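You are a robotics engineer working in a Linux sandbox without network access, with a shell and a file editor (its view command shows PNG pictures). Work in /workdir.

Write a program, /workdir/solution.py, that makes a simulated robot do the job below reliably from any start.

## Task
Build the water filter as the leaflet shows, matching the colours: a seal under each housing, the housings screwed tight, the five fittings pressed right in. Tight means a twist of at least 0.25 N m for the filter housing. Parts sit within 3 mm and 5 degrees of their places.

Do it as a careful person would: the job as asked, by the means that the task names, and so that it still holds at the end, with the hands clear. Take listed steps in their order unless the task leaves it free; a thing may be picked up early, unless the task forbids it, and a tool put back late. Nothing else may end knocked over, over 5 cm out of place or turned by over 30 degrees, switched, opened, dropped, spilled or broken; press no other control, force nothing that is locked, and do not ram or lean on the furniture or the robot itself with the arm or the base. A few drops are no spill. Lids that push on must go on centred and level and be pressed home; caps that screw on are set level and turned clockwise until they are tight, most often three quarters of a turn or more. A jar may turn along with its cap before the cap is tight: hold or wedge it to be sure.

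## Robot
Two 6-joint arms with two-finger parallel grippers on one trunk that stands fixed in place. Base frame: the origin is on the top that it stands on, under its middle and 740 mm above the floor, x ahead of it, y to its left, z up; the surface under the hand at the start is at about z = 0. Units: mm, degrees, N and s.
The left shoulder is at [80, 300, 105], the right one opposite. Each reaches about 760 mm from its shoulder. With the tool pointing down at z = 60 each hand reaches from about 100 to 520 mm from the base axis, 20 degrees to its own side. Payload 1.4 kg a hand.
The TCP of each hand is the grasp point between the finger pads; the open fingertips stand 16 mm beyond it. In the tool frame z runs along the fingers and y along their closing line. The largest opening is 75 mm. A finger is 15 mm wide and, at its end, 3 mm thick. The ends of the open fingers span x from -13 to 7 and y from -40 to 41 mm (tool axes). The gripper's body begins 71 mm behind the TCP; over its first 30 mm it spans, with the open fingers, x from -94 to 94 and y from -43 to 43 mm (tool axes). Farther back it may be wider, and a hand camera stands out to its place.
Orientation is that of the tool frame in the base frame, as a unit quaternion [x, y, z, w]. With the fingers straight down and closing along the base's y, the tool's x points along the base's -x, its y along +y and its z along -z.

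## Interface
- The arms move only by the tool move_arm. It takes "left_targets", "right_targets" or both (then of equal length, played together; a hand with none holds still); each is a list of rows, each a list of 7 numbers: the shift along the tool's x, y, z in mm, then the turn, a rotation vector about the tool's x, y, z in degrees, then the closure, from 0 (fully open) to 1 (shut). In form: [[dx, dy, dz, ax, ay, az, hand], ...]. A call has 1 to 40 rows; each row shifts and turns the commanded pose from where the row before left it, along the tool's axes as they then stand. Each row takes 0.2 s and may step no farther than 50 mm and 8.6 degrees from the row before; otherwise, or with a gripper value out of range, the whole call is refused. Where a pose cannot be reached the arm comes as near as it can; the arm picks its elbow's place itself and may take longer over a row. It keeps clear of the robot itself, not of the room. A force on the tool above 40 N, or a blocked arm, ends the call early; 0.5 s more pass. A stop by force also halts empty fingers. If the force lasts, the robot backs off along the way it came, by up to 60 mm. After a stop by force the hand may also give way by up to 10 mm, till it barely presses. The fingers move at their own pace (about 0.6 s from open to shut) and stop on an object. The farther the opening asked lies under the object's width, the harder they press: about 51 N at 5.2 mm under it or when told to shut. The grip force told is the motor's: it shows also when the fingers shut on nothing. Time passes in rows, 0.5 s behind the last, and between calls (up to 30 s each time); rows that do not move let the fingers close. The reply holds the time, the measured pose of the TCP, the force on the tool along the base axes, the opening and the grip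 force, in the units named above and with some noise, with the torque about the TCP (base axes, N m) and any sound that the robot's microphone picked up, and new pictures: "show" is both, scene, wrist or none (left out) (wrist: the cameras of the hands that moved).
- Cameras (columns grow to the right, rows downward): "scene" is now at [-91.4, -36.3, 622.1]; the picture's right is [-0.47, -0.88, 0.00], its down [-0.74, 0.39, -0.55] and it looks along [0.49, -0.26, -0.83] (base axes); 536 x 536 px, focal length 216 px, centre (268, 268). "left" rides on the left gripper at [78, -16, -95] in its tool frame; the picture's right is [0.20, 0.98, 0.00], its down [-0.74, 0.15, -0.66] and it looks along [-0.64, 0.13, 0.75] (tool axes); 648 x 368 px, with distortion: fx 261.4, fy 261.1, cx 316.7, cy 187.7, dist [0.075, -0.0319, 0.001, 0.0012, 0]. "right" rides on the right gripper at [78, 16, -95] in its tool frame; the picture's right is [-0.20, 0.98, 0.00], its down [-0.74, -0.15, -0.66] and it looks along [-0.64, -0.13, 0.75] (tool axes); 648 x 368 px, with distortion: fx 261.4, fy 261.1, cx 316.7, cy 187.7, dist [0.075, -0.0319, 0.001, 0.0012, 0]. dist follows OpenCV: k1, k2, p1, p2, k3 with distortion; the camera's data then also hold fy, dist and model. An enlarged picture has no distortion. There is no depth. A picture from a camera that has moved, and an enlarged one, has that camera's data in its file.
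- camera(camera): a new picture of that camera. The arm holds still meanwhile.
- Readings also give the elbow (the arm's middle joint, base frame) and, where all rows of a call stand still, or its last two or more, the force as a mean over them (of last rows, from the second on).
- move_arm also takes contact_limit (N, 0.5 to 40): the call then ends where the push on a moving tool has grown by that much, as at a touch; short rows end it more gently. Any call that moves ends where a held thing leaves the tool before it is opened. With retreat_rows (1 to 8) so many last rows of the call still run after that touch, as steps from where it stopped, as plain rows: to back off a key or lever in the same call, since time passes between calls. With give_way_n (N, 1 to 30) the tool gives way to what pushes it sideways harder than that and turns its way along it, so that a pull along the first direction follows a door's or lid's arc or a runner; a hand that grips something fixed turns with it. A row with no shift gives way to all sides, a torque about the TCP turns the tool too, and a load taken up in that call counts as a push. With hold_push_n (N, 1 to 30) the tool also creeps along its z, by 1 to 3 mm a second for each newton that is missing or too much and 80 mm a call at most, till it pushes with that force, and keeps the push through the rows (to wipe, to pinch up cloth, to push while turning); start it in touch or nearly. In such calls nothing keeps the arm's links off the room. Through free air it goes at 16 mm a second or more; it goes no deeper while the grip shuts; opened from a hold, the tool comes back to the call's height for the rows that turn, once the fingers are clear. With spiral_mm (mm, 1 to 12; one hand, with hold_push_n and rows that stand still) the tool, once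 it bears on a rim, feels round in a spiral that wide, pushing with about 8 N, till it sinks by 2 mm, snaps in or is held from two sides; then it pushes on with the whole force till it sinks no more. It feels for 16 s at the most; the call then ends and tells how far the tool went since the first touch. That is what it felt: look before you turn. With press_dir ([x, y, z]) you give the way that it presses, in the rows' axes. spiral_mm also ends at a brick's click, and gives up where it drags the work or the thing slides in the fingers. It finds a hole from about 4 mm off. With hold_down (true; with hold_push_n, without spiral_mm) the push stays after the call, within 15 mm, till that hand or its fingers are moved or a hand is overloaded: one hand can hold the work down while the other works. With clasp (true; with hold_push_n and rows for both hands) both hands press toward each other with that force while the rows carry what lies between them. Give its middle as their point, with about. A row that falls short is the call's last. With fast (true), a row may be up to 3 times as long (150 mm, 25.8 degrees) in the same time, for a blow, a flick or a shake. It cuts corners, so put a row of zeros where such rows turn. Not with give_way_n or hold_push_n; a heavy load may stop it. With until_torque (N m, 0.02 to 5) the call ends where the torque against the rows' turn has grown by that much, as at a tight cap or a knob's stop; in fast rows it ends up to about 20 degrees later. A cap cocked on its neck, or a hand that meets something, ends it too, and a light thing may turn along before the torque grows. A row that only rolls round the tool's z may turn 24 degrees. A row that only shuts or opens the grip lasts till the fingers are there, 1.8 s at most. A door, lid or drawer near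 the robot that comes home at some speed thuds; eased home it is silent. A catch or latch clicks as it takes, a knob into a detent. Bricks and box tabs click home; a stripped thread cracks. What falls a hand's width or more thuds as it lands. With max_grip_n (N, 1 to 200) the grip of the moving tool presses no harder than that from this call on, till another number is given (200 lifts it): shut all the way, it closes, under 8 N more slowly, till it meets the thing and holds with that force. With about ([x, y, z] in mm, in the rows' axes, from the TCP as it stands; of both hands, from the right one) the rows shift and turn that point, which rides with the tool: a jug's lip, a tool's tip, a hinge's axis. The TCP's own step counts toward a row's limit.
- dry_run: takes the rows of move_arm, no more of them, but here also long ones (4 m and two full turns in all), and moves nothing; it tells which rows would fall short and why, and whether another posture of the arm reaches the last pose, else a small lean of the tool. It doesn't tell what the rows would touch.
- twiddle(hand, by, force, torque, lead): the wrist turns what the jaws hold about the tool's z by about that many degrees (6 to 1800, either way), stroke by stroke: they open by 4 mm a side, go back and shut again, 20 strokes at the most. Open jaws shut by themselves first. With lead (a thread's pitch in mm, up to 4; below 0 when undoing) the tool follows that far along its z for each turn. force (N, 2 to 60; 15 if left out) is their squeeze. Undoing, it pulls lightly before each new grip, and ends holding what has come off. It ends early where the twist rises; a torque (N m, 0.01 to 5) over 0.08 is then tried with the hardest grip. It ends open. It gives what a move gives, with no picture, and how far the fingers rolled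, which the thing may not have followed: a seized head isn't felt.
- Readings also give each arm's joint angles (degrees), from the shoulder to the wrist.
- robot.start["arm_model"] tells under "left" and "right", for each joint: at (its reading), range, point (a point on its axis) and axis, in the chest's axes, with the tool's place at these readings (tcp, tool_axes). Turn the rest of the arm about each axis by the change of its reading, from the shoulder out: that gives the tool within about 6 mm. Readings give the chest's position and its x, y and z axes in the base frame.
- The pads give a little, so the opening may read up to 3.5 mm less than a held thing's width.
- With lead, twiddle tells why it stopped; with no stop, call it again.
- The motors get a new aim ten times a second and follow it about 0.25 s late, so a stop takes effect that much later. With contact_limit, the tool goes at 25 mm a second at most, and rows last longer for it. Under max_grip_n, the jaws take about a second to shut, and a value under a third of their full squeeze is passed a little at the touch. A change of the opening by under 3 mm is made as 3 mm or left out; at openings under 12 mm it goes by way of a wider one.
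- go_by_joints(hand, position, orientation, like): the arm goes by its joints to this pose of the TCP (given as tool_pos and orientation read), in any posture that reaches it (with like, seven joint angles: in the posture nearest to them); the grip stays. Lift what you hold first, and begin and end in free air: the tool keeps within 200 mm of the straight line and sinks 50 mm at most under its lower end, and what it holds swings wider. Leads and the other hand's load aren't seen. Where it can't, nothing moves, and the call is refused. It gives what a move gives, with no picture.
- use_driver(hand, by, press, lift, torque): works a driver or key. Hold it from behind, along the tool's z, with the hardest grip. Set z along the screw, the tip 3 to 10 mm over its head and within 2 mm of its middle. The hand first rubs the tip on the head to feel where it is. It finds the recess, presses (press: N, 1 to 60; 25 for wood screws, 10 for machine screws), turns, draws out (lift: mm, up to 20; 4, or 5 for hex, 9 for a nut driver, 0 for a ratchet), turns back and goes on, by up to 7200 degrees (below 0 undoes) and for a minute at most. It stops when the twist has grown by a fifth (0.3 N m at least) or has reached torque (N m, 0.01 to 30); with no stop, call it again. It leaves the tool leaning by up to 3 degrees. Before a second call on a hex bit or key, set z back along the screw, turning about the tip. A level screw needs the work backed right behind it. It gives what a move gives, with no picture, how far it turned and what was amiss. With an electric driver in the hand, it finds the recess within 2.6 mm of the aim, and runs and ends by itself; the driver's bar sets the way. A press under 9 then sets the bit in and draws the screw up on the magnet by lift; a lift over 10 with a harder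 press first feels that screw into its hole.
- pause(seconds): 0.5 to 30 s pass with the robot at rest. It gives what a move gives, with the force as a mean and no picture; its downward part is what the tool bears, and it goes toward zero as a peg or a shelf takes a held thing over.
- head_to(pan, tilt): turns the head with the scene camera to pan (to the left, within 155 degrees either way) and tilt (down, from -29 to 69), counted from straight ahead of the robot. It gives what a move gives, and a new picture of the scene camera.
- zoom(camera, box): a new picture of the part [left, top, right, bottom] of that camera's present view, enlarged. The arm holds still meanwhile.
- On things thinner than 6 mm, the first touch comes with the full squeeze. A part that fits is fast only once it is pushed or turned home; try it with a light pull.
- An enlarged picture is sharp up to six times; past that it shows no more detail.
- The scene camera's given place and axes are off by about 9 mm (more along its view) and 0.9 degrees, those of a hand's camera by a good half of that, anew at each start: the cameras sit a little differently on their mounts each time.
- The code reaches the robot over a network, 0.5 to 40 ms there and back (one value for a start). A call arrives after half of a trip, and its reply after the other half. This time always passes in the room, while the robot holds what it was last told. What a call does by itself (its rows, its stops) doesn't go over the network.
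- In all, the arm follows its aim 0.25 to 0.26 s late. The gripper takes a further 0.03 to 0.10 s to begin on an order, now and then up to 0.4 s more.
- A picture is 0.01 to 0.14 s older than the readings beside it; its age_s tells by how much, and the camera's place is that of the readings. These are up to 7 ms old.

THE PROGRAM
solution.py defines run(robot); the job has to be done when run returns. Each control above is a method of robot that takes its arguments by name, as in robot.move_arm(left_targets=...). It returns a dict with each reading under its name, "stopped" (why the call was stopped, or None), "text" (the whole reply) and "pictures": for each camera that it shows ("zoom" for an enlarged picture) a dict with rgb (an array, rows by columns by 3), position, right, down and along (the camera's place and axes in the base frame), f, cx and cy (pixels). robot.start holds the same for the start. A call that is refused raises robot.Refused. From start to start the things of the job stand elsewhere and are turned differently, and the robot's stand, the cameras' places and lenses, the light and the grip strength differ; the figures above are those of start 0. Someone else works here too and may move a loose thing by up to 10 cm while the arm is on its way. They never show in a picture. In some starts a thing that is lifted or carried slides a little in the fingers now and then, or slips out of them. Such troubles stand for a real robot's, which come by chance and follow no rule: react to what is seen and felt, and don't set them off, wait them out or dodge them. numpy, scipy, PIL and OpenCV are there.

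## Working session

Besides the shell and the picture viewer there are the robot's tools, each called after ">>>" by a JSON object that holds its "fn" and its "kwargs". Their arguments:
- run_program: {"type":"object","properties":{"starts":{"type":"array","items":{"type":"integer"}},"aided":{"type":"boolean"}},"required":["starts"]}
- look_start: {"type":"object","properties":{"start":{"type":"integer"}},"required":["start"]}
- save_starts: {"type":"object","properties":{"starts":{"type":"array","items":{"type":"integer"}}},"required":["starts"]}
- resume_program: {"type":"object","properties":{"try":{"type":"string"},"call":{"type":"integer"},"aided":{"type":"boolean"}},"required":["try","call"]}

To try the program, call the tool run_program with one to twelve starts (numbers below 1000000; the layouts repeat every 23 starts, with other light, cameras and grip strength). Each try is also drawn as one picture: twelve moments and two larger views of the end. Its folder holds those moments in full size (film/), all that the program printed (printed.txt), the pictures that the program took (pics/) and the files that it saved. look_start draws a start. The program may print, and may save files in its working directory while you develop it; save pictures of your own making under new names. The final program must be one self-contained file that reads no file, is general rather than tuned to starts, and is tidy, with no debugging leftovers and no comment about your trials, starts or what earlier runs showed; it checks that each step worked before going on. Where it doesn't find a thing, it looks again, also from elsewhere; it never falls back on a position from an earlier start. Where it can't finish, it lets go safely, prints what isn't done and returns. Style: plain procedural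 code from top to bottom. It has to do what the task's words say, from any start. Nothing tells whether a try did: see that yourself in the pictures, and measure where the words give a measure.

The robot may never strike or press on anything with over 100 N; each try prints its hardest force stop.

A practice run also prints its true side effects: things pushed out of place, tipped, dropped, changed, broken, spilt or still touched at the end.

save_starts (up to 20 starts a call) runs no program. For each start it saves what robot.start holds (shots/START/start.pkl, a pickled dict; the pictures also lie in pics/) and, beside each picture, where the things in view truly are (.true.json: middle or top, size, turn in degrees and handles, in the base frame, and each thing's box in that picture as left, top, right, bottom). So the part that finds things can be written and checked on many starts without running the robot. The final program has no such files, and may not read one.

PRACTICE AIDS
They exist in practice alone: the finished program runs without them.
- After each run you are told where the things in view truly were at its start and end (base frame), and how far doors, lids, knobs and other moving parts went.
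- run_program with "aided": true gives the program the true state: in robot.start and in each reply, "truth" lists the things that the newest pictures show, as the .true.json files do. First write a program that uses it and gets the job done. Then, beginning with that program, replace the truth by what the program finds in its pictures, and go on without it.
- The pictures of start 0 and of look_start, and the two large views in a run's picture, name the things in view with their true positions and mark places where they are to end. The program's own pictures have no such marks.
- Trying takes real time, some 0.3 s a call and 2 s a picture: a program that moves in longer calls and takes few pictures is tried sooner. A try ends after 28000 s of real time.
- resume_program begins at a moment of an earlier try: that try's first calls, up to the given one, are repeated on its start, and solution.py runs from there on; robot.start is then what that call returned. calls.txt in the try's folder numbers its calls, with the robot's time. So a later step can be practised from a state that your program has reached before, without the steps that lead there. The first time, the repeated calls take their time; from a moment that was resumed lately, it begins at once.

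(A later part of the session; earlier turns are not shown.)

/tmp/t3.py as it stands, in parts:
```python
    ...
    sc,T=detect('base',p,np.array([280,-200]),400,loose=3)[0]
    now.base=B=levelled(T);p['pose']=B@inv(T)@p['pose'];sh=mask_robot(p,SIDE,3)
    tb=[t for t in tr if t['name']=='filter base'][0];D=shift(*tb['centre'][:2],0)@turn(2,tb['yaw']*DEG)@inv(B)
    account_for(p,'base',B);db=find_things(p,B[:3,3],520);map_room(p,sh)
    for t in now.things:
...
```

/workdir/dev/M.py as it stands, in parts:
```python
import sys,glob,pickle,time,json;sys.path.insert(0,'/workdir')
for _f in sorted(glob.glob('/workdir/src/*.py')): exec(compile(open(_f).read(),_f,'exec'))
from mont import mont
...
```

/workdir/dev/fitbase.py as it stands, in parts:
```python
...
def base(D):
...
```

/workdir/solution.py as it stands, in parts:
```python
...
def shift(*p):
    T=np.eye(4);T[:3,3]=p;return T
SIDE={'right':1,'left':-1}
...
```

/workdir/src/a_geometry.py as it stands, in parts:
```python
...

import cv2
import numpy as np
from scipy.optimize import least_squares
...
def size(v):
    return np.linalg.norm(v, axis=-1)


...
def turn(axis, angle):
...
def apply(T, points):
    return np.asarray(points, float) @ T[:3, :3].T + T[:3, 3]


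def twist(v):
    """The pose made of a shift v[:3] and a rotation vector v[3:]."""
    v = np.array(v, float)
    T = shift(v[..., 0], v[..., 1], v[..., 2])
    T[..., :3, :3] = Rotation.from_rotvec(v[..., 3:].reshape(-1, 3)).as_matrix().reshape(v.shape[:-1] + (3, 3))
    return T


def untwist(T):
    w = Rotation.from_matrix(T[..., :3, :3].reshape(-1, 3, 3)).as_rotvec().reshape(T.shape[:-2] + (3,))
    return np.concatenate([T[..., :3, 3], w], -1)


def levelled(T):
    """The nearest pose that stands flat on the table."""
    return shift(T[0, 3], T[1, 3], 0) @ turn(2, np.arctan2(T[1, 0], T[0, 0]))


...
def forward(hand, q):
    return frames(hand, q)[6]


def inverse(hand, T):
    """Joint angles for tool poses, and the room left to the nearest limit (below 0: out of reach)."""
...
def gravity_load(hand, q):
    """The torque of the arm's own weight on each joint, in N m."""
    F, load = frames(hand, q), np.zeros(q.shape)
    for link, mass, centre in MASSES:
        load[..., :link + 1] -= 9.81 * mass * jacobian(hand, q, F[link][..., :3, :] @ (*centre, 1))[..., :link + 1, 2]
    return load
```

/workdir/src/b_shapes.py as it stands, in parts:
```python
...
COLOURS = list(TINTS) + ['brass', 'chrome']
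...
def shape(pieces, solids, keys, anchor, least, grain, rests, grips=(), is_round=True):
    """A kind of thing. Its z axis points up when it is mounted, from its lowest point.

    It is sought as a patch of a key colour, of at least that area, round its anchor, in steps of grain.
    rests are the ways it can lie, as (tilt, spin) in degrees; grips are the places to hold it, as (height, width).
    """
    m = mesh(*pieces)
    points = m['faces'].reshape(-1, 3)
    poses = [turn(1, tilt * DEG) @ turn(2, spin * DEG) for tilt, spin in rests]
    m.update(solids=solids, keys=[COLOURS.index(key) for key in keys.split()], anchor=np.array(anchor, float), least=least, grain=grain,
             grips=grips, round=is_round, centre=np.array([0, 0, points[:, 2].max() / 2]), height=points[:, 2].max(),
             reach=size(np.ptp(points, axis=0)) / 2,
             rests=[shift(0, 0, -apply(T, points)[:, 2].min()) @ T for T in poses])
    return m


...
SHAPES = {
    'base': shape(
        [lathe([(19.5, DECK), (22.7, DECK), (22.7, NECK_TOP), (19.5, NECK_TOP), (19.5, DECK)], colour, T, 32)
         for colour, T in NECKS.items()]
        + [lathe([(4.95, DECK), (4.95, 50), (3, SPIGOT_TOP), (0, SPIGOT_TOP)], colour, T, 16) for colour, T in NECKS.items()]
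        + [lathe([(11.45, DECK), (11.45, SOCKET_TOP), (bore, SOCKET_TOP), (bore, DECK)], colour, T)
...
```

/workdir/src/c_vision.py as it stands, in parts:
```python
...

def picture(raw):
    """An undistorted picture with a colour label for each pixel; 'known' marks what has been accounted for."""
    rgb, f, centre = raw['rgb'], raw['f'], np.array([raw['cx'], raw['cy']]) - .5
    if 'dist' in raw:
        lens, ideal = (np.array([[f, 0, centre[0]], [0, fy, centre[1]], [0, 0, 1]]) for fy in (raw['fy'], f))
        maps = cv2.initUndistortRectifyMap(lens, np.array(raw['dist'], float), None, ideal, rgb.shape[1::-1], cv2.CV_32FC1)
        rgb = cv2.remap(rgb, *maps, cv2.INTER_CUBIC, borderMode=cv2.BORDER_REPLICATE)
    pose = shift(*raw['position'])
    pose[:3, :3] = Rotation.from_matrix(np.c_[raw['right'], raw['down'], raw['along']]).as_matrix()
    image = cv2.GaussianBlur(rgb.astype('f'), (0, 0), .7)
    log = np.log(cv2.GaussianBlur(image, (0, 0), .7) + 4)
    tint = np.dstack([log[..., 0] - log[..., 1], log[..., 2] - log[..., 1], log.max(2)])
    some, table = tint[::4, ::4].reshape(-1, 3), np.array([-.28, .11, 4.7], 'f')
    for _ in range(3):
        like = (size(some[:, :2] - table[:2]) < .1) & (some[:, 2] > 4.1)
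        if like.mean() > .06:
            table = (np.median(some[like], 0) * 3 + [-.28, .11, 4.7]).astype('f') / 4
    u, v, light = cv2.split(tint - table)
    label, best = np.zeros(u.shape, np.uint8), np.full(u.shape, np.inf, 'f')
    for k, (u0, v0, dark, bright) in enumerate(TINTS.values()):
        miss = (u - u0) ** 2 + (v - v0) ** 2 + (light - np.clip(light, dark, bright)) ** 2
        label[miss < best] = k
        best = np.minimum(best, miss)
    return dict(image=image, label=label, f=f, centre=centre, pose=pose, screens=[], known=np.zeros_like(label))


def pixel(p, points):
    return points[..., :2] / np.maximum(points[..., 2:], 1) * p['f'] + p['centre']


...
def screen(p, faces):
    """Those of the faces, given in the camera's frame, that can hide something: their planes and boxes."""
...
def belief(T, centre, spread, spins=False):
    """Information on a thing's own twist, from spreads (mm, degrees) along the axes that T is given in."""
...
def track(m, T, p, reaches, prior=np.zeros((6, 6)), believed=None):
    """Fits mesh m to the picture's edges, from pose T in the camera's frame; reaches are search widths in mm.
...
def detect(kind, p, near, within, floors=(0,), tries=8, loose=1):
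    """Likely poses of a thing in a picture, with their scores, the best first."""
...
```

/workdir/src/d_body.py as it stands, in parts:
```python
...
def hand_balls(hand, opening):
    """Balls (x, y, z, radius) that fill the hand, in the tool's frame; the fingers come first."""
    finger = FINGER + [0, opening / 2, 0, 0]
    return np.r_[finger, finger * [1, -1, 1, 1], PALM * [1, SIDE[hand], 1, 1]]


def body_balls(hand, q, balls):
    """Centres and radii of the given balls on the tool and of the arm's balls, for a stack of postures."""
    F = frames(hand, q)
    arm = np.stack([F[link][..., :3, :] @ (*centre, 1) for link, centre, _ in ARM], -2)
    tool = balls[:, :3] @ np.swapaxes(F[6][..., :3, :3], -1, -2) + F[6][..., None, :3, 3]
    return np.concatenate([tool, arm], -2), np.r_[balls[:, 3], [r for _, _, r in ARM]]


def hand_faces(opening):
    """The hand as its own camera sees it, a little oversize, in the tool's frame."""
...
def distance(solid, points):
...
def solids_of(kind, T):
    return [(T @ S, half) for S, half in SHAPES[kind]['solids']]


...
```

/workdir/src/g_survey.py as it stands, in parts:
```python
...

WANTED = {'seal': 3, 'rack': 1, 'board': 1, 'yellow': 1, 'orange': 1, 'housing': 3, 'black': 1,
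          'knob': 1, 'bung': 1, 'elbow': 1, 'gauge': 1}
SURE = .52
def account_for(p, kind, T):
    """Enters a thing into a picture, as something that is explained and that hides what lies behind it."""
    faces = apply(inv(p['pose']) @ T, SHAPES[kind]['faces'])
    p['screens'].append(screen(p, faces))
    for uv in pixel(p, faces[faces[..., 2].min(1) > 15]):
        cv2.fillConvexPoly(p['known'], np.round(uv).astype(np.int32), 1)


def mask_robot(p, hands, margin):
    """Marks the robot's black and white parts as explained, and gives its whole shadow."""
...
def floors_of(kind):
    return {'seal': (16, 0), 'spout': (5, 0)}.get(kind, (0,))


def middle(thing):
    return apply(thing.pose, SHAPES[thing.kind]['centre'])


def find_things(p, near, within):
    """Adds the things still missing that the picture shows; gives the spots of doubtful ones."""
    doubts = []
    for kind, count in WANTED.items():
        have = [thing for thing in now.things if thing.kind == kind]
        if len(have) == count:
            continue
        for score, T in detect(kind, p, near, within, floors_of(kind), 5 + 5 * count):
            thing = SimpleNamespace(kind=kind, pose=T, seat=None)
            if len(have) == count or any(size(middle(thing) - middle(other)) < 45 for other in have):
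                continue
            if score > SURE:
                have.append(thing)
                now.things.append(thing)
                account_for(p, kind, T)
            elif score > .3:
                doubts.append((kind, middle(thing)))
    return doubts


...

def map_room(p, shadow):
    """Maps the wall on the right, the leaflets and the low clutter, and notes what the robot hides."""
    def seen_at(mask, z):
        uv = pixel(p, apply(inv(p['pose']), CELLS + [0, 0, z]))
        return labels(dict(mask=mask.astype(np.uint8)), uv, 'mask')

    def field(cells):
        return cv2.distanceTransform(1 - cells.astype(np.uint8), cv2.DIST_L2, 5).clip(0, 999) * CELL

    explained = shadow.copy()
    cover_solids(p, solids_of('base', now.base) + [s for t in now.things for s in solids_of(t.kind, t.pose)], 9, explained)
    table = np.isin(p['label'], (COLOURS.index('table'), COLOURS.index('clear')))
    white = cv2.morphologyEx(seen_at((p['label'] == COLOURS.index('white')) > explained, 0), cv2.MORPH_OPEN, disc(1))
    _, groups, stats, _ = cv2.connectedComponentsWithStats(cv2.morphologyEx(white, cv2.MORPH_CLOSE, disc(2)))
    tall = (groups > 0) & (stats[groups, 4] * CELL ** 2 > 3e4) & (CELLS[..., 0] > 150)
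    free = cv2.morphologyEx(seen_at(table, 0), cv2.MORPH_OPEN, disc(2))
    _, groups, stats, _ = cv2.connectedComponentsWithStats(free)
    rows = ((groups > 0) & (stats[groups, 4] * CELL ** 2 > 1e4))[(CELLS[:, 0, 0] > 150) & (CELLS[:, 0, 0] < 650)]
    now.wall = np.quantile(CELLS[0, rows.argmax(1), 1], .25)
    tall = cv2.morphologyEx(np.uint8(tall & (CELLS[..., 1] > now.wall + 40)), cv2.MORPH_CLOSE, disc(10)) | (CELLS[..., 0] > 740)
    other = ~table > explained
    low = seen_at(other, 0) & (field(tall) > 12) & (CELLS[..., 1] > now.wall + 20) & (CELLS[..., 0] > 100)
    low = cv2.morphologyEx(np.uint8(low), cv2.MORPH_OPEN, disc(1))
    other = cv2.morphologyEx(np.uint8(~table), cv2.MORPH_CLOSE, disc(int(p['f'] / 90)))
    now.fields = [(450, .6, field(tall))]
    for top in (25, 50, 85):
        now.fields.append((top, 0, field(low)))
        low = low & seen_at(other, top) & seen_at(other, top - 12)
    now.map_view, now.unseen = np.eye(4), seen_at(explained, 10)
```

View /tmp/a.png

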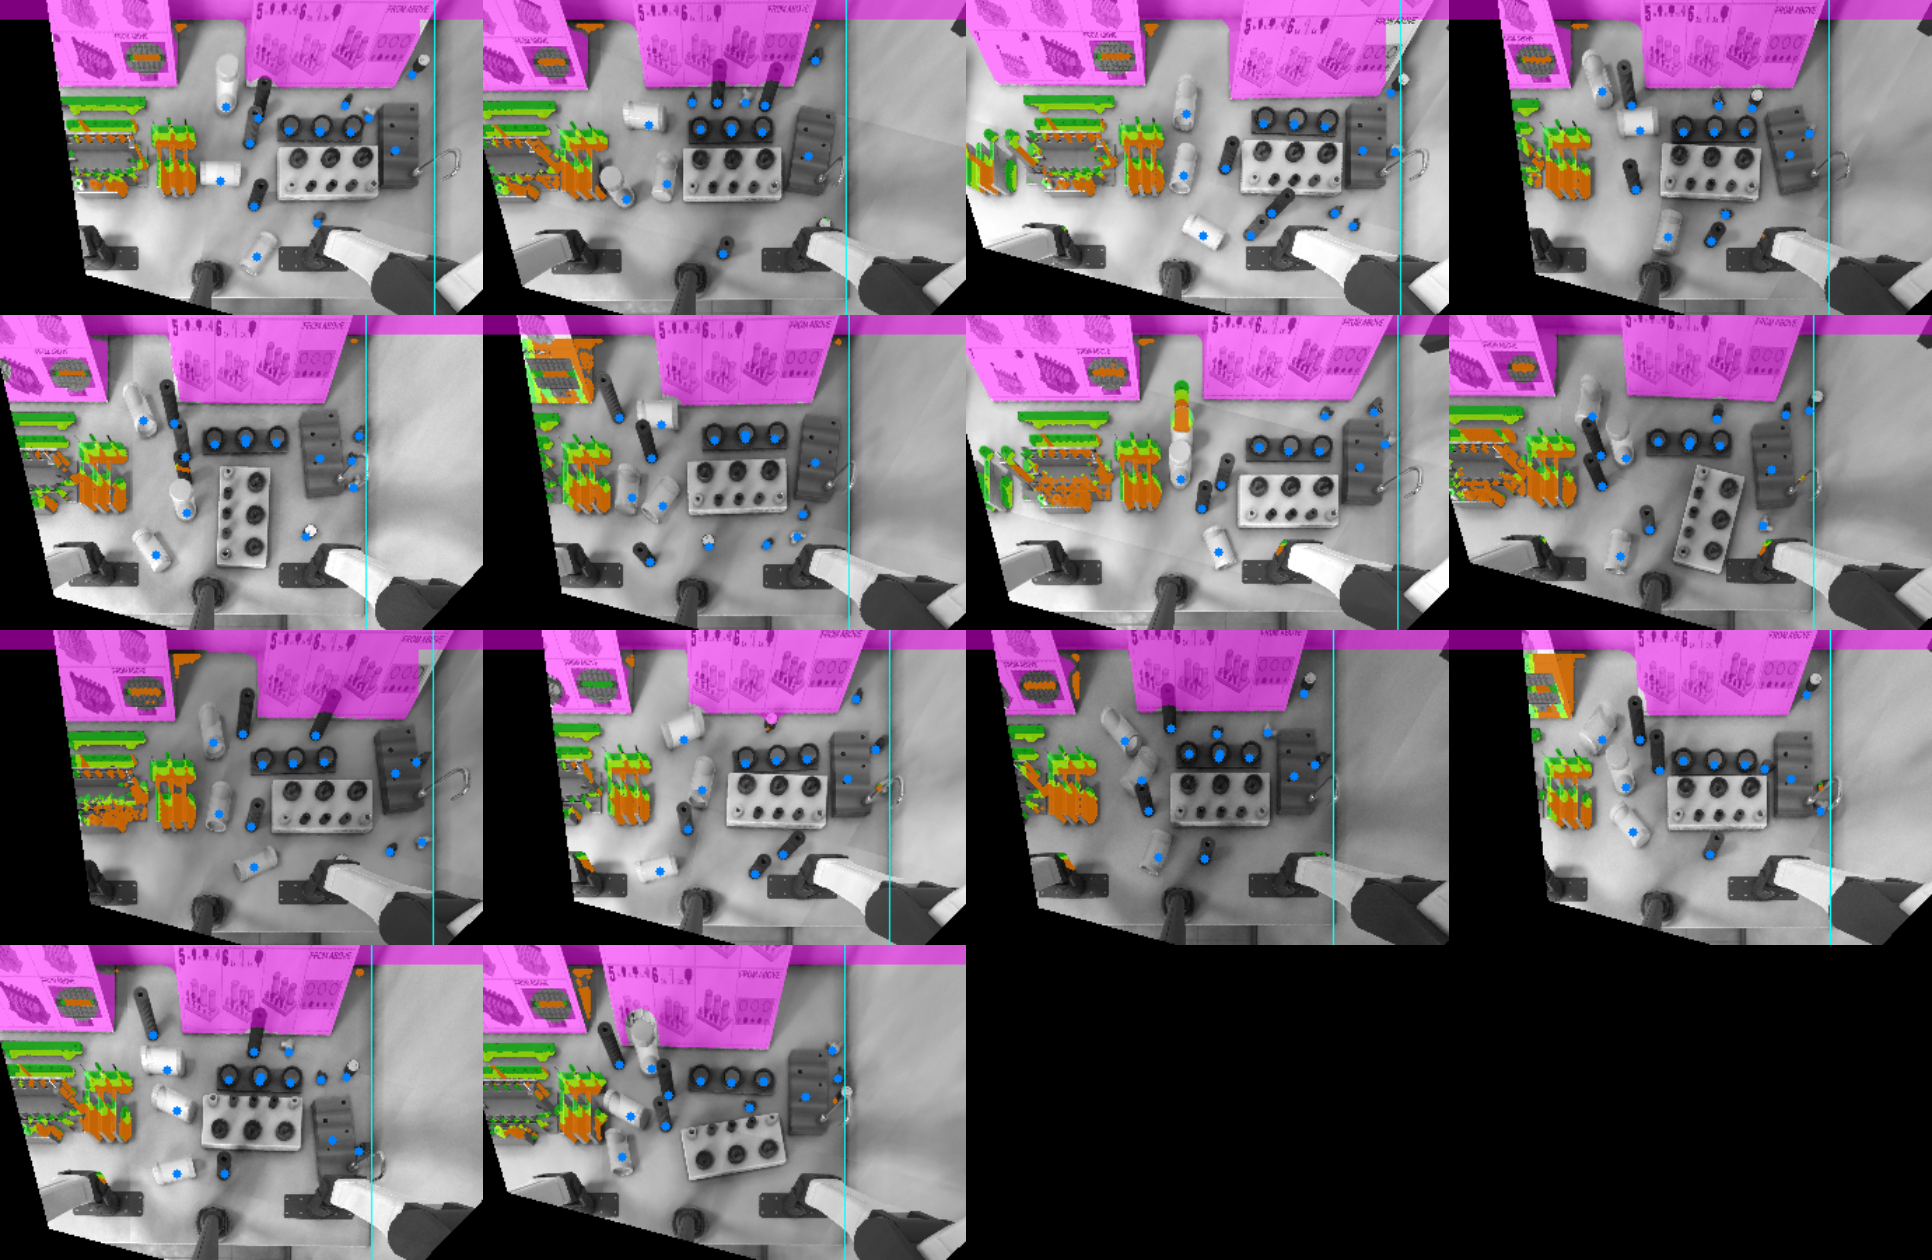

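```bash
cd /workdir; cat > src/e_paths.py <<'E'


# ---------------------------------------------------------------- keeping clear

CELL = 4.
CELLS = np.stack(np.meshgrid(np.arange(-100, 800, CELL), np.arange(-900, 800, CELL), 0, indexing='ij'), -1)[:, :, 0]
SWEEP = np.array([400, 400, 350, 250, 200, 130])  # how far the hand goes for each radian of a joint
ROOMY = 26


def other_hand(hand):
    return 'left' if hand == 'right' else 'right'


def obstacles(hand, but=()):
    """The solids that this arm must keep off: the fixtures, the things on the table and the other arm."""
    other = other_hand(hand)
    centres, radii = body_balls(other, now.arms[other].q, np.r_[hand_balls(other, 75)[-len(PALM):], [(-15, 0, -25, 55)]])
    return (FIXTURES + solids_of('base', now.base) + [(shift(*c), np.array([r])) for c, r in zip(centres, radii)]
            + [solid for thing in now.things if thing.pose is not None and not any(thing is it for it in but)
               for solid in solids_of(thing.kind, thing.pose)])


def gaps(centres, radii, solids):
    """For each set of balls, the least gap to the room and the solids; gaps over ROOMY are not told apart."""
    points, r = centres.reshape(-1, 3), np.resize(radii, centres.shape[:-1]).ravel()
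    x, y, z = points.T.copy()
    gap = np.minimum(y - now.wall, ROOMY + r)
    for top, lean, field in now.fields:
        i = np.clip((x - lean * z - CELLS[0, 0, 0]) / CELL + .5, 0, field.shape[0] - 1).astype(int)
        j = np.clip((y - CELLS[0, 0, 1]) / CELL + .5, 0, field.shape[1] - 1).astype(int)
        gap = np.minimum(gap, np.sqrt(field[i, j] ** 2 + np.maximum(z - top, 0) ** 2))
    gap -= r
    low, high = (points - r[:, None]).min(0) - ROOMY, (points + r[:, None]).max(0) + ROOMY
    for T, half in solids:
        extent = abs(T[:3, :3]) @ half[[0, -2 % len(half), -1]]
        if (T[:3, 3] + extent > low).all() and (T[:3, 3] - extent < high).all():
            near = np.nonzero(abs(z - T[2, 3]) - r < extent[2] + ROOMY)[0]
            for k, along in enumerate((x, y)):
                near = near[abs(along[near] - T[k, 3]) - r[near] < extent[k] + ROOMY]
            gap[near] = np.minimum(gap[near], distance((T, half), points[near]) - r[near])
    return gap.reshape(centres.shape[:-1]).min(-1)


def clearance(hand, q, balls, solids):
    """For each posture: the gap to all obstacles and the height above the table, as two columns."""
    centres, radii = body_balls(hand, q, balls)
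    palm = slice(2 * len(FINGER), 2 * len(FINGER) + len(PALM))
    own = np.r_[0:2 * len(FINGER):9, palm, palm.stop:len(balls):6]
    shoulder = slice(len(balls), len(balls) + 5)
    apart = size(centres[:, own, None] - centres[:, None, shoulder]) - radii[own, None] - radii[shoulder]
    keep = np.r_[:len(balls), len(balls) + 2:len(radii)]
    return np.c_[np.minimum(gaps(centres[:, keep], radii[keep], solids), apart.min((1, 2))), (centres[..., 2] - radii).min(1)]


def between(a, b, step):
    return a + (b - a) * np.linspace(0, 1, 2 + int(size((b - a) * SWEEP) / step))[1:, None]


def route(hand, start, goal, balls, solids):
    """Postures that lead from start to goal, high and well clear except near the two ends; None if there is no way."""
    ends = np.array([start, goal])
    at_ends = clearance(hand, ends, balls, solids)
    for wanted, slope in (((ROOMY - 1, 115), (.12, .35)), ((18, 50), (.06, .15)), ((10, 20), (.02, .05))):
        def free(q):
            away = size((q[:, None] - ends) * SWEEP)[..., None]
            need = np.minimum(wanted, (at_ends - 2 + away * slope).min(1))
            reachable = inverse(hand, forward(hand, q))
            return ((clearance(hand, q, balls, solids) >= need).all(1) & (size(reachable[0] - q) < .01)
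                    & (reachable[1] > np.minimum(3 * DEG, away.min((1, 2)) / 2000)))

        share = np.clip(RNG.uniform(-.6, 1.6, (260, 1)), 0, 1)
        nodes, lift = start + share * (goal - start), RNG.random((260, 1))
        nodes += lift * ((PARK - nodes) * [0, 1, 1, 1, .3, 0] + RNG.normal(0, .3, nodes.shape) * RNG.random((260, 1)))
        nodes = np.r_[ends, nodes[free(nodes)]]
        lengths, checked = size((nodes[:, None] - nodes) * SWEEP) + 25, set()
        for _ in range(120):
            cost, before = dijkstra(lengths, indices=1, return_predecessors=True)
            if np.isinf(cost[0]):
                break
            chain = [0]
            while chain[-1] != 1:
                chain.append(before[chain[-1]])
            for a, b in zip(chain, chain[1:]):
                if (a, b) not in checked and not free(between(nodes[a], nodes[b], 14)).all():
                    lengths[a, b] = lengths[b, a] = 0
                    break
                checked.add((a, b))
            else:
                return nodes[chain[1:]]
    return None


def viewpoints(hand, spot, near, far, steep, gap):
    """Postures from which the hand's camera sees a spot from above, between two distances, with a gap all round."""
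    count = 2500
    around, tilt = RNG.uniform(0, 2 * np.pi, count), np.arccos(RNG.uniform(np.cos(steep), 1, count))
    camera = (shift(*spot) @ turn(2, around) @ turn(1, np.pi - tilt) @ shift(0, 0, -RNG.uniform(near, far, count))
              @ turn(2, RNG.uniform(0, 2 * np.pi, count)) @ turn(0, RNG.uniform(-.25, -.08, count)))
    q, room = inverse(hand, camera @ inv(now.arms[hand].eye))
    q = q[room > 8 * DEG][:400]
    if len(q):
        balls = carried(hand) + [0, 0, 0, max(gap - 20, 0)]
        q = q[clearance(hand, q, balls, obstacles(hand)).min(1) > min(gap, 20)]
    return q
E
cat > src/f_motion.py <<'E'


# ---------------------------------------------------------------- moving the soft arms

FRICTION = np.radians([.3, .6, .5, .65, .45, .4])  # how far each joint stays behind its aim
STIFFNESS = np.array([80, 80, 80, 10, 10, 10.])  # N m for each radian
# How the true joints differ from their readings: offset, bending under load and play; then the camera's own error.
MODEL = np.r_[np.zeros(6), np.radians([0, .06, .08, .45, .7, .7, -.1, -.05, 0, 0, -.04, -.04]), np.zeros(6)]
MODEL_SPREAD = np.r_[np.radians([2] * 6 + [.01, .08, .1, .3, .3, .4] + [.08] * 6), 3, 3, 3, np.radians([.4] * 3)]


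def pose_of(reply, hand):
    T = shift(*reply[hand + '_tool_pos'])
    T[:3, :3] = Rotation.from_quat(reply[hand + '_orientation']).as_matrix()
    return T


def misreading(hand, q, way, model):
    return model[..., :6] + model[..., 6:12] * gravity_load(hand, q) + model[..., 12:18] * way


def take_readings(reply):
    for hand, arm in now.arms.items():
        if hand + '_tool_pos' in reply:
            read = inverse(hand, pose_of(reply, hand))[0]
            arm.went = np.where(abs(read - arm.read) > .2 * DEG, arm.way, arm.went)
            arm.read, arm.q = read, read + misreading(hand, read, arm.went, arm.model)
            arm.tool, arm.opening = forward(hand, arm.q), reply[hand + '_opening']
            arm.force, arm.torque = np.array(reply[hand + '_ft_force']), np.array(reply[hand + '_wrist_torque'])


def order(name, **args):
    reply = getattr(now.robot, name)(**args)
    now.log.append((name, args, {k: v for k, v in reply.items() if k != 'pictures'}))  #dbg
    take_readings(reply)
    return reply


def wake(robot):
    now.robot, now.arms, now.things = robot, {}, []
    now.log, now.notes = [], []  #dbg
    for hand in SIDE:
        T = pose_of(robot.start, hand)
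        pictures = robot.start['pictures']
        raw = pictures[hand] if hand in pictures else robot.camera(camera=hand)['pictures'][hand]
        q, eye = inverse(hand, T)[0], inv(T) @ camera_pose(raw)
        now.arms[hand] = SimpleNamespace(read=q, aim=q, sag=np.zeros(6), way=np.zeros(6), went=np.zeros(6), closure=0.,
                                         model=MODEL, told_eye=eye, eye=eye, held=None, in_hand=None)
    take_readings(robot.start)


def rows_for(hand, aims, pace):
    """Rows that take the commanded pose through the aims, about pace mm at a time, starting and ending gently."""
    fine = [now.arms[hand].aim]
    for aim in aims:
        fine += list(between(fine[-1], aim, pace))
    fine = np.array(fine)
    steps = np.unique(np.r_[np.arange(len(fine)), np.array([.35, len(fine) - 1.35])[:2 * (pace > 15)]])
    poses = forward(hand, np.stack([np.interp(steps, np.arange(len(fine)), joint) for joint in fine.T], -1))
    rows = []
    for a, b in zip(poses, poses[1:]):
        step = untwist(inv(a) @ b)
        count = int(max(size(step[:3]) / 48, size(step[3:]) / (8.3 * DEG))) + 1
        for k in range(count):
            rows.append([*step[:3] @ twist(step * k / count)[:3, :3] / count, *step[3:] / DEG / count])
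    return rows


def send(hand, rows, **options):
    """Plays rows; after a stop the commanded pose is no longer known and is taken from the readings."""
    arm = now.arms[hand]
    for k in range(0, len(rows), 40):
        reply = order('move_arm', **{hand + '_targets': [[*map(float, row), arm.closure] for row in rows[k:k + 40]]}, **options)
        if reply['stopped'] or 'out of reach' in reply['text']:
            print('STOP', len(now.log), reply['stopped'], reply['text'][-300:] if not reply['stopped'] else '')  #dbg
            arm.aim = arm.read
            return reply['stopped'] or 'out of reach'
    return None


def drive(hand, postures, pace=40, push=np.zeros(6), still=1, **options):
    """Takes the true arm through the postures, with its sag and friction allowed for; push is added at the end."""
    arm, aims = now.arms[hand], []
    for before, q in zip([arm.q, *postures], postures):
        arm.way = np.where(abs(q - before) > .12 * DEG, np.sign(q - before), arm.way)
        aims.append(q - misreading(hand, q, arm.way, arm.model) + arm.sag + FRICTION * arm.way)
    aims[-1] = aims[-1] + push
    rows = rows_for(hand, aims, pace) + [[0] * 6] * still
    arm.aim = aims[-1]
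    stopped = send(hand, rows, **options)
    now.notes.append(('drive', hand, len(now.log), postures[-1], arm.q, aims[-1], arm.read, arm.way, postures[-1] - before))  #dbg
    return stopped


def line(hand, start, goal, step=6):
    """The postures along a straight move of the tool."""
    move = untwist(inv(start) @ goal)
    count = int(max(size(move[:3]) / step, size(move[3:]) * 200 / step)) + 1
    return inverse(hand, start @ twist(np.linspace(0, 1, count + 1)[1:, None] * move))[0]


def carried(hand):
    """The balls of the hand as it is now, with points on what it holds."""
    arm = now.arms[hand]
    balls = hand_balls(hand, max(arm.opening, 75 * (1 - arm.closure)))
    if arm.held is None:
        return balls
    points = apply(arm.in_hand, SHAPES[arm.held.kind]['dots'])
    return np.r_[balls, np.c_[points, np.ones(len(points))]]


def travel(hand, goal):
    """Goes to a posture round all obstacles; tells whether it got there."""
    path = route(hand, now.arms[hand].q, goal, carried(hand), obstacles(hand))
    if path is None or drive(hand, path):
        return False
    now.arms[hand].sag = now.arms[hand].sag + .5 * (goal - now.arms[hand].q)
    return True


def grip(hand, opening, **options):
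    now.arms[hand].closure = float(np.clip(1 - opening / 75, 0, 1))
    return send(hand, [[0] * 6], **options)


def look(hand):
    """A picture from the hand's camera, with the fingers entered as hiding what lies behind them."""
    arm = now.arms[hand]
    p = picture(order('camera', camera=hand)['pictures'][hand])
    p['pose'] = arm.tool @ arm.eye
    faces = apply(inv(arm.eye), hand_faces(arm.opening))
    p['screens'].append(screen(p, faces))
    for uv in pixel(p, faces[faces[..., 2].min(1) > 5]):
        cv2.fillConvexPoly(p['known'], np.round(uv).astype(np.int32), 1)
    p['known'] &= p['label'] == COLOURS.index('black')
    now.notes.append(('look', hand, len(now.log), p['pose'], arm.eye, arm.opening, arm.held and arm.held.kind, arm.in_hand))  #dbg
    return p
E
cat > src/h_calibrate.py <<'E'


# ---------------------------------------------------------------- finding out where the hands truly are

def sight_base(p, unsure):
    """The base's pose in a hand picture, in the camera's frame, with its score and information."""
    m, view = SHAPES['base'], inv(p['pose'])
    spread = np.array([3, 3, 3, .6, .6, .6]) * unsure
    T, score, info = track(m, view @ now.base, p, [8, 5, 3, 2, 1.2], belief(now.base, m['centre'], spread))
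    if score < .55:
        for _, S in detect('base', p, apply(now.base, m['anchor']), 130, loose=4)[:1]:
            again = track(m, view @ S, p, [5, 3, 2, 1.2], belief(S, m['centre'], spread * [9, 9, 1, 1, 1, 9]))
            T, score, info = max((T, score, info), again, key=lambda fit: fit[1])
    return T, score, info


def fit_arms(sightings, first):
    """Fits the models of both arms and the base's place to all sightings of the base."""
    spread = np.r_[MODEL_SPREAD, MODEL_SPREAD, 12, 12, .5, .001, .001, 1.2 * DEG]

    def misses(x):
        v, out = x * spread, [x]
        for k, hand in enumerate(SIDE):
            if sightings[hand]:
                read, way, seen, weight = (np.array(column) for column in zip(*sightings[hand]))
                model = MODEL + v[..., None, 24 * k:24 * k + 24]
                camera = forward(hand, read + misreading(hand, read, way, model)) @ now.arms[hand].told_eye @ twist(model[..., 18:])
                miss = untwist(inv(camera @ seen) @ first @ twist(v[..., None, 48:]))
                out.append((weight @ miss[..., None]).reshape(x.shape[:-1] + (-1,)))
        return np.concatenate(out, -1)

    fit = least_squares(misses, np.zeros(54), lambda x: (misses(x + 1e-4 * np.eye(54)) - misses(x)).T / 1e-4,
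                        loss='soft_l1', f_scale=2, max_nfev=25)
    v = fit.x * spread
    now.base = levelled(first @ twist(v[48:]))
    for k, (hand, arm) in enumerate(now.arms.items()):
        arm.model = MODEL + v[24 * k:24 * k + 24]
        arm.eye = arm.told_eye @ twist(arm.model[18:])
        arm.q = arm.read + misreading(hand, arm.read, arm.went, arm.model)
        arm.tool = forward(hand, arm.q)
    now.notes.append(('fit', fit.cost, v, fit.fun[54:]))  #dbg


def calibrate(scene):
    """Looks at the base from many postures of each arm; what the scene camera placed follows the base's correction."""
    sightings, first = {hand: [] for hand in SIDE}, now.base
    for hand, arm in now.arms.items():
        for far in (270, 380, 520):
            choice = viewpoints(hand, apply(now.base, (0, 0, 40)), far - 110, far, 50 * DEG, 60)
            if len(choice) > 40:
                break
        visited = [np.median(choice, 0)] if len(choice) else []
        while len(visited) <= min(12, len(choice)) and len(sightings[hand]) < 8:
            apart = np.min([size((choice - q) * [3, 1.5, 1.5, 1, 1, .7]) for q in visited], 0)
            visited.append(choice[apart.argmin() if len(visited) == 1 else (apart - .25 * size(choice - arm.q)).argmax()])
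            if travel(hand, visited[-1]):
                T, score, info = sight_base(look(hand), 6 if len(sightings[hand]) < 3 else 2)
                print(hand, 'view', len(now.log), f'{score:.2f}', untwist(inv(now.base) @ arm.tool @ arm.eye @ T) * [1, 1, 1, 57, 57, 57])  #dbg
                if score > .5:
                    doubt = 2 * np.linalg.inv(info + 1e-6 * np.eye(6)) + np.diag([.5] * 3 + [.1 * DEG] * 3) ** 2
                    sightings[hand].append((arm.read, arm.went, T, np.linalg.cholesky(np.linalg.inv(doubt)).T))
                    fit_arms(sightings, first)
        arm.usable = len(sightings[hand]) >= 4
        travel(hand, PARK)
    correction = now.base @ inv(first)
    scene['pose'] = correction @ scene['pose']
    for thing in now.things:
        thing.pose = correction @ thing.pose
E
python - <<'E'
s=open('src/c_vision.py').read()
s=s.replace('''def picture(raw):''','''def camera_pose(raw):
    pose = shift(*raw['position'])
    pose[:3, :3] = Rotation.from_matrix(np.c_[raw['right'], raw['down'], raw['along']]).as_matrix()
    return pose


def picture(raw):''').replace('''    pose = shift(*raw['position'])
    pose[:3, :3] = Rotation.from_matrix(np.c_[raw['right'], raw['down'], raw['along']]).as_matrix()
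    image =''','    image =').replace("pose=pose, screens","pose=camera_pose(raw), screens")
open('src/c_vision.py','w').write(s)
s=open('src/b_shapes.py').read()
s=s.replace("reach=size(np.ptp(points, axis=0)) / 2,","reach=size(np.ptp(points, axis=0)) / 2, dots=points[np.unique(points // 12, axis=0, return_index=True)[1]],")
s=s.replace("    points = m['faces'].reshape(-1, 3)\n","    points = np.concatenate([m['start'] + k / 6 * (m['end'] - m['start']) for k in range(7)])\n")
open('src/b_shapes.py','w').write(s)
s=open('src/g_survey.py').read()
s=s.replace("WANTED = {'seal': 3, 'rack': 1, 'board': 1,","WANTED = {'rack': 1, 'board': 1, 'seal': 3,")
s=s.replace('''    for uv in pixel(p, faces[faces[..., 2].min(1) > 15]):
        cv2.fillConvexPoly(p['known'], np.round(uv).astype(np.int32), 1)
''','''    if kind not in ('rack', 'board'):
        for uv in pixel(p, faces[faces[..., 2].min(1) > 15]):
            cv2.fillConvexPoly(p['known'], np.round(uv).astype(np.int32), 1)
''')
s=s.replace('''def find_things(''','''def sunk(thing):
    """Whether the thing would lie inside the base, the rack or the board."""
    solids = [solids_of(it.kind, it.pose)[0] for it in now.things if it.kind in ('rack', 'board')] + solids_of('base', now.base)
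    return SHAPES[thing.kind]['grips'] and min(distance(solid, middle(thing)) for solid in solids) < 3


def find_things(''')
s=s.replace("if len(have) == count or any(","if len(have) == count or sunk(thing) or any(")
s=s.replace("    now.map_view, now.unseen = np.eye(4), seen_at(explained, 10)\n","""    now.unseen = seen_at(explained, 10)


def mosaic():
    \"\"\"The table as the scene camera sees it, put together from pictures enlarged four times.\"\"\"
    raw = order('camera', camera='scene')['pictures']['scene']
    whole, side = picture(raw), len(raw['rgb'])
    corners = [(20, 330, 0), (20, -680, 0), (680, 420, 0), (680, -680, 0), (560, 0, 130), (300, 420, 0)]
    uv = pixel(whole, apply(inv(whole['pose']), corners))
    counts = np.minimum(np.ceil(np.ptp(uv, axis=0) / (side // 4) - .15), 4).astype(int)
    left, top = np.clip((uv.min(0) + uv.max(0) - counts * (side // 4)) / 2, 0, side - counts * (side // 4)).astype(int).tolist()
    rgb = np.zeros((counts[1] * side, counts[0] * side, 3), np.uint8)
    for i, j in np.ndindex(*counts):
        u, v = left + i * (side // 4), top + j * (side // 4)
        tile = order('zoom', camera='scene', box=[u, v, u + side // 4, v + side // 4])['pictures']['zoom']['rgb']
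        gain = raw['rgb'][v:v + side // 4, u:u + side // 4].mean((0, 1)) / tile.mean((0, 1))
        rgb[j * side:(j + 1) * side, i * side:(i + 1) * side] = np.clip(cv2.resize(tile, (side, side)) * gain, 0, 255)
    return picture(dict(raw, rgb=rgb, f=raw['f'] * 4, cx=(raw['cx'] - left) * 4, cy=(raw['cy'] - top) * 4))


def survey():
    \"\"\"Raises the arms out of the view, finds the base and the things round it and maps the room.\"\"\"
    for hand in SIDE:
        drive(hand, [PARK])
    for pan, tilt in ((-15, 56), (-30, 50), (0, 62)):
        order('head_to', pan=pan, tilt=tilt)
        scene = mosaic()
        found = detect('base', scene, np.array([280, -150]), 500, loose=3)
        if found and found[0][0] > SURE:
            now.base = levelled(found[0][1])
            scene['pose'] = now.base @ inv(found[0][1]) @ scene['pose']
            scene['shadow'] = mask_robot(scene, SIDE, 3)
            account_for(scene, 'base', now.base)
            scene['doubts'] = find_things(scene, now.base[:3, 3], 520)
            map_room(scene)
            return scene
    return None
""")
s=s.replace("def map_room(p, shadow):","def map_room(p):").replace("explained = shadow.copy()","explained = p['shadow'].copy()")
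open('src/g_survey.py','w').write(s)
E
cat > build.py <<'E'
import sys,glob
final='--final' in sys.argv
extra=[a for a in sys.argv[1:] if not a.startswith('--')]
src=''.join(open(f).read() for f in sorted(glob.glob('/workdir/src/*.py')) if not(extra and 'z_run' in f))
if final:
    src=''.join(l for l in src.splitlines(True) if not l.rstrip().endswith('#dbg'))
else:
    src=src.replace('import cv2\n','import os\nos.environ["OMP_NUM_THREADS"]=os.environ["OPENBLAS_NUM_THREADS"]="1"\nimport cv2\n',1)+open('/workdir/dev/debug.py').read()
for f in extra: src+='\n'+open(f).read()
open('/workdir/solution.py','w').write(src)
compile(src,'solution.py','exec');print(len(src.splitlines()),'lines')
E
cat > dev/debug.py <<'E'


import pickle, time, traceback
cv2.setNumThreads(1)
np.set_printoptions(precision=2, suppress=True, linewidth=200)


def state():
    return pickle.dumps({k: v for k, v in vars(now).items() if k not in ('robot', 'log', 'notes', 'scene')})


def checkpoint(name=''):
    n = len(now.log)
    open(f'state_{n}.pkl', 'wb').write(state())
    print('== checkpoint', n, name, 'cpu %.0f' % time.process_time(), flush=True)


def dump():
    pickle.dump((now.log, now.notes), open('log.pkl', 'wb'))


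def restore(robot, path):
    vars(now).update(pickle.load(open(path, 'rb')))
    now.robot, now.notes = robot, []
    now.log = [None] * int(path.split('_')[-1][:-4])
    take_readings(robot.start)
E
cat > /tmp/x1.py <<'E'
def run(robot):
    try:
        wake(robot); scene=survey(); checkpoint('survey')
        print([t.kind for t in now.things])
        calibrate(scene); map_room(scene); checkpoint('calibrated')
        print(now.notes[-2:][0][:2] if 0 else [n for n in now.notes if n[0]=='fit'][-1][1])
        for h,a in now.arms.items(): print(h,a.model[:18]/DEG,a.model[18:21],a.model[21:]/DEG)
        print('base',now.base[:2,3],untwist(now.base)[5]/DEG)
    finally: dump()
E
python build.py /tmp/x1.py
cat > dev/fake.py <<'E'
# kinematic stand-in for the robot, to try planning code offline
class Fake:
    def __init__(s):
        s.C={h:forward(h,np.radians([0,25,-15,80,0,0])) for h in SIDE};s.o={h:75. for h in SIDE};s.rows=0
        eye=lambda h:twist([78,16*SIDE[h],-95,0,0,0])@twist([0,0,0,-.51,-.63,1.69] if h=='right' else [0,0,0,-.63,-.42,1.32])
        s.start=s.reply();s.start['pictures']={}
        for h in SIDE:
            R=np.array([[-.2*SIDE[h],.98,0],[-.74,-.15*SIDE[h],-.66],[-.64,-.13*SIDE[h],.75]]).T;T=s.C[h]@shift(78,16*SIDE[h],-95);R=T[:3,:3]@R
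            s.start['pictures'][h]=dict(position=T[:3,3],right=R[:,0],down=R[:,1],along=R[:,2])
    def reply(s):
        r=dict(stopped=None,text='',pictures={})
        for h,T in s.C.items(): r.update({h+'_tool_pos':T[:3,3],h+'_orientation':Rotation.from_matrix(T[:3,:3]).as_quat(),h+'_opening':s.o[h],h+'_ft_force':[0,0,0],h+'_wrist_torque':[0,0,0]})
        return r
    def move_arm(s,**k):
        for h in SIDE:
            for r in k.get(h+'_targets',[]):
                assert size(np.array(r[:3]))<=50 and size(np.array(r[3:6]))<=8.6
                s.C[h]=s.C[h]@twist(np.r_[r[:3],np.radians(r[3:6])]);s.o[h]=75*(1-r[6]);s.rows+=1
        return s.reply()
def fake_world(w):
    wake(Fake());arms=now.arms;vars(now).update({k:v for k,v in pickle.loads(pickle.dumps(w)).items() if k!='arms'});now.arms=arms
    for h in SIDE: now.arms[h].usable=True;drive(h,[PARK])
E
sed -i 's/sh=mask_robot(p,SIDE,3)/p["shadow"]=mask_robot(p,SIDE,3)/; s/map_room(p,sh)/map_room(p)/' /tmp/t3.py
export OMP_NUM_THREADS=1; (timeout 400 python /tmp/t3.py 0 > /tmp/o0 2>&1 & timeout 400 python /tmp/t3.py 1 > /tmp/o1 2>&1; wait); cut -c1-120 /tmp/o0 /tmp/o1
cat > /tmp/t4.py <<'E'
exec(open('dev/M.py').read());exec(open('dev/fake.py').read())
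for d,w,tr,D in pickle.load(open('/tmp/world0.pkl','rb'))[:4]:
    fake_world(w)
    for h in SIDE:
        t=time.time();n=[len(viewpoints(h,apply(now.base,(0,0,40)),far-110,far,50*DEG,60)) for far in(270,380,520)];t1=time.time()-t
        c=viewpoints(h,apply(now.base,(0,0,40)),270,380,50*DEG,60);t=time.time();r0=now.robot.rows
        print(d[-8:],h,n,t1,[travel(h,q) for q in c[:5]],travel(h,PARK),time.time()-t,now.robot.rows-r0,(now.arms[h].q-PARK)/DEG)
E
timeout 200 python /tmp/t4.py
```

```text
1065 lines
s/008_start0  MISSING [] wall -645 D [ 1.86 -2.38] 7.7s []
s/008_start2  MISSING ['gauge'] wall -645 D [12.9  -3.65] 9.5s []
s/009_start1  knob/11 MISSING ['seal', 'gauge'] wall -446 D [ 7.51 -2.31] 9.5s []
/009_start12  MISSING ['elbow'] wall -495 D [ 5.68 -5.92] 8.6s [('elbow', array([ 419., -431.])), ('elbow', array([ 430.
/009_start17  MISSING ['seal', 'orange', 'housing', 'gauge'] wall -645 D [-2.71 -8.75] 7.4s [('orange', array([488., -18
/009_start20  MISSING ['elbow', 'gauge'] wall -548 D [-3.53 16.17] 8.6s [('elbow', array([ 354., -545.])), ('gauge', arr
s/009_start3  seal/20 knob/9 MISSING ['bung'] wall -495 D [ 2.77 -0.41] 7.9s [('bung', array([ 350., -465.])), ('bung', 
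/008_start13  seal/20 MISSING ['orange'] wall -448 D [ 5.01 -1.17] 8.2s [('orange', array([377.,  81.]))]
s/008_start4  MISSING ['seal'] wall -447 D [ 4.4  10.49] 9.7s []
/009_start10  MISSING [] wall -640 D [-2.69 -0.74] 7.7s []
/009_start14  MISSING ['seal'] wall -444 D [8.42 3.04] 9.4s []
/009_start19  MISSING ['seal'] wall -449 D [-8.28 -6.14] 7.4s []
/009_start22  knob/18 MISSING ['seal'] wall -444 D [-6.9   9.25] 11.1s []
s/009_start8  seal/20 MISSING ['gauge'] wall -444 D [ 5.68 -8.79] 8.6s []
8_start0 right [44, 5, 0] 0.044336795806884766 [True, True, True, True, True] True 0.2647418975830078 112 [ 0.4   0.51 -0.42 -0.56 -0.6  -0.49]
8_start0 left [0, 33, 31] 0.01824021339416504 [True, True, True, True, True] True 0.48170924186706543 149 [ 0.18 -0.43  0.83 -1.09  0.64  0.56]
8_start2 right [32, 9, 0] 0.03262472152709961 [True, True, True, True, True] True 0.2564511299133301 106 [-0.27  0.2  -0.17 -0.88  0.86  0.51]
8_start2 left [1, 43, 36] 0.018215179443359375 [True, True, True, True, True] True 0.38332104682922363 84 [ 0.48 -0.13 -0.68  0.86 -0.8   0.78]
9_start1 right [77, 65, 0] 0.03165483474731445 [True, True, True, True, True] True 0.2889139652252197 142 [-0.35 -1.01 -0.43 -1.12 -0.38 -0.54]
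9_start1 left [50, 146, 39] 0.035562753677368164 [True, True, True, True, True] True 0.19369792938232422 110 [ 0.52 -0.51 -0.62 -0.4  -0.74 -0.51]
_start12 right [68, 54, 0] 0.03322887420654297 [True, True, True, True, True] True 0.2868804931640625 116 [-0.57 -0.67 -0.37 -0.96  0.86  0.46]
_start12 left [35, 127, 41] 0.03789114952087402 [True, True, True, True, True] True 0.2550845146179199 113 [ 0.48 -0.82 -0.34 -0.88  0.19  0.46]
```

```bash
cd /workdir; sed -i "s/    count = 2500/    count = 6000/" src/e_paths.py; sed -i "s/{'seal': (16, 0), 'spout': (5, 0)}/{'seal': (16,), 'spout': (5,)}/" src/g_survey.py; python build.py /tmp/x1.py
```

```text
1065 lines
```

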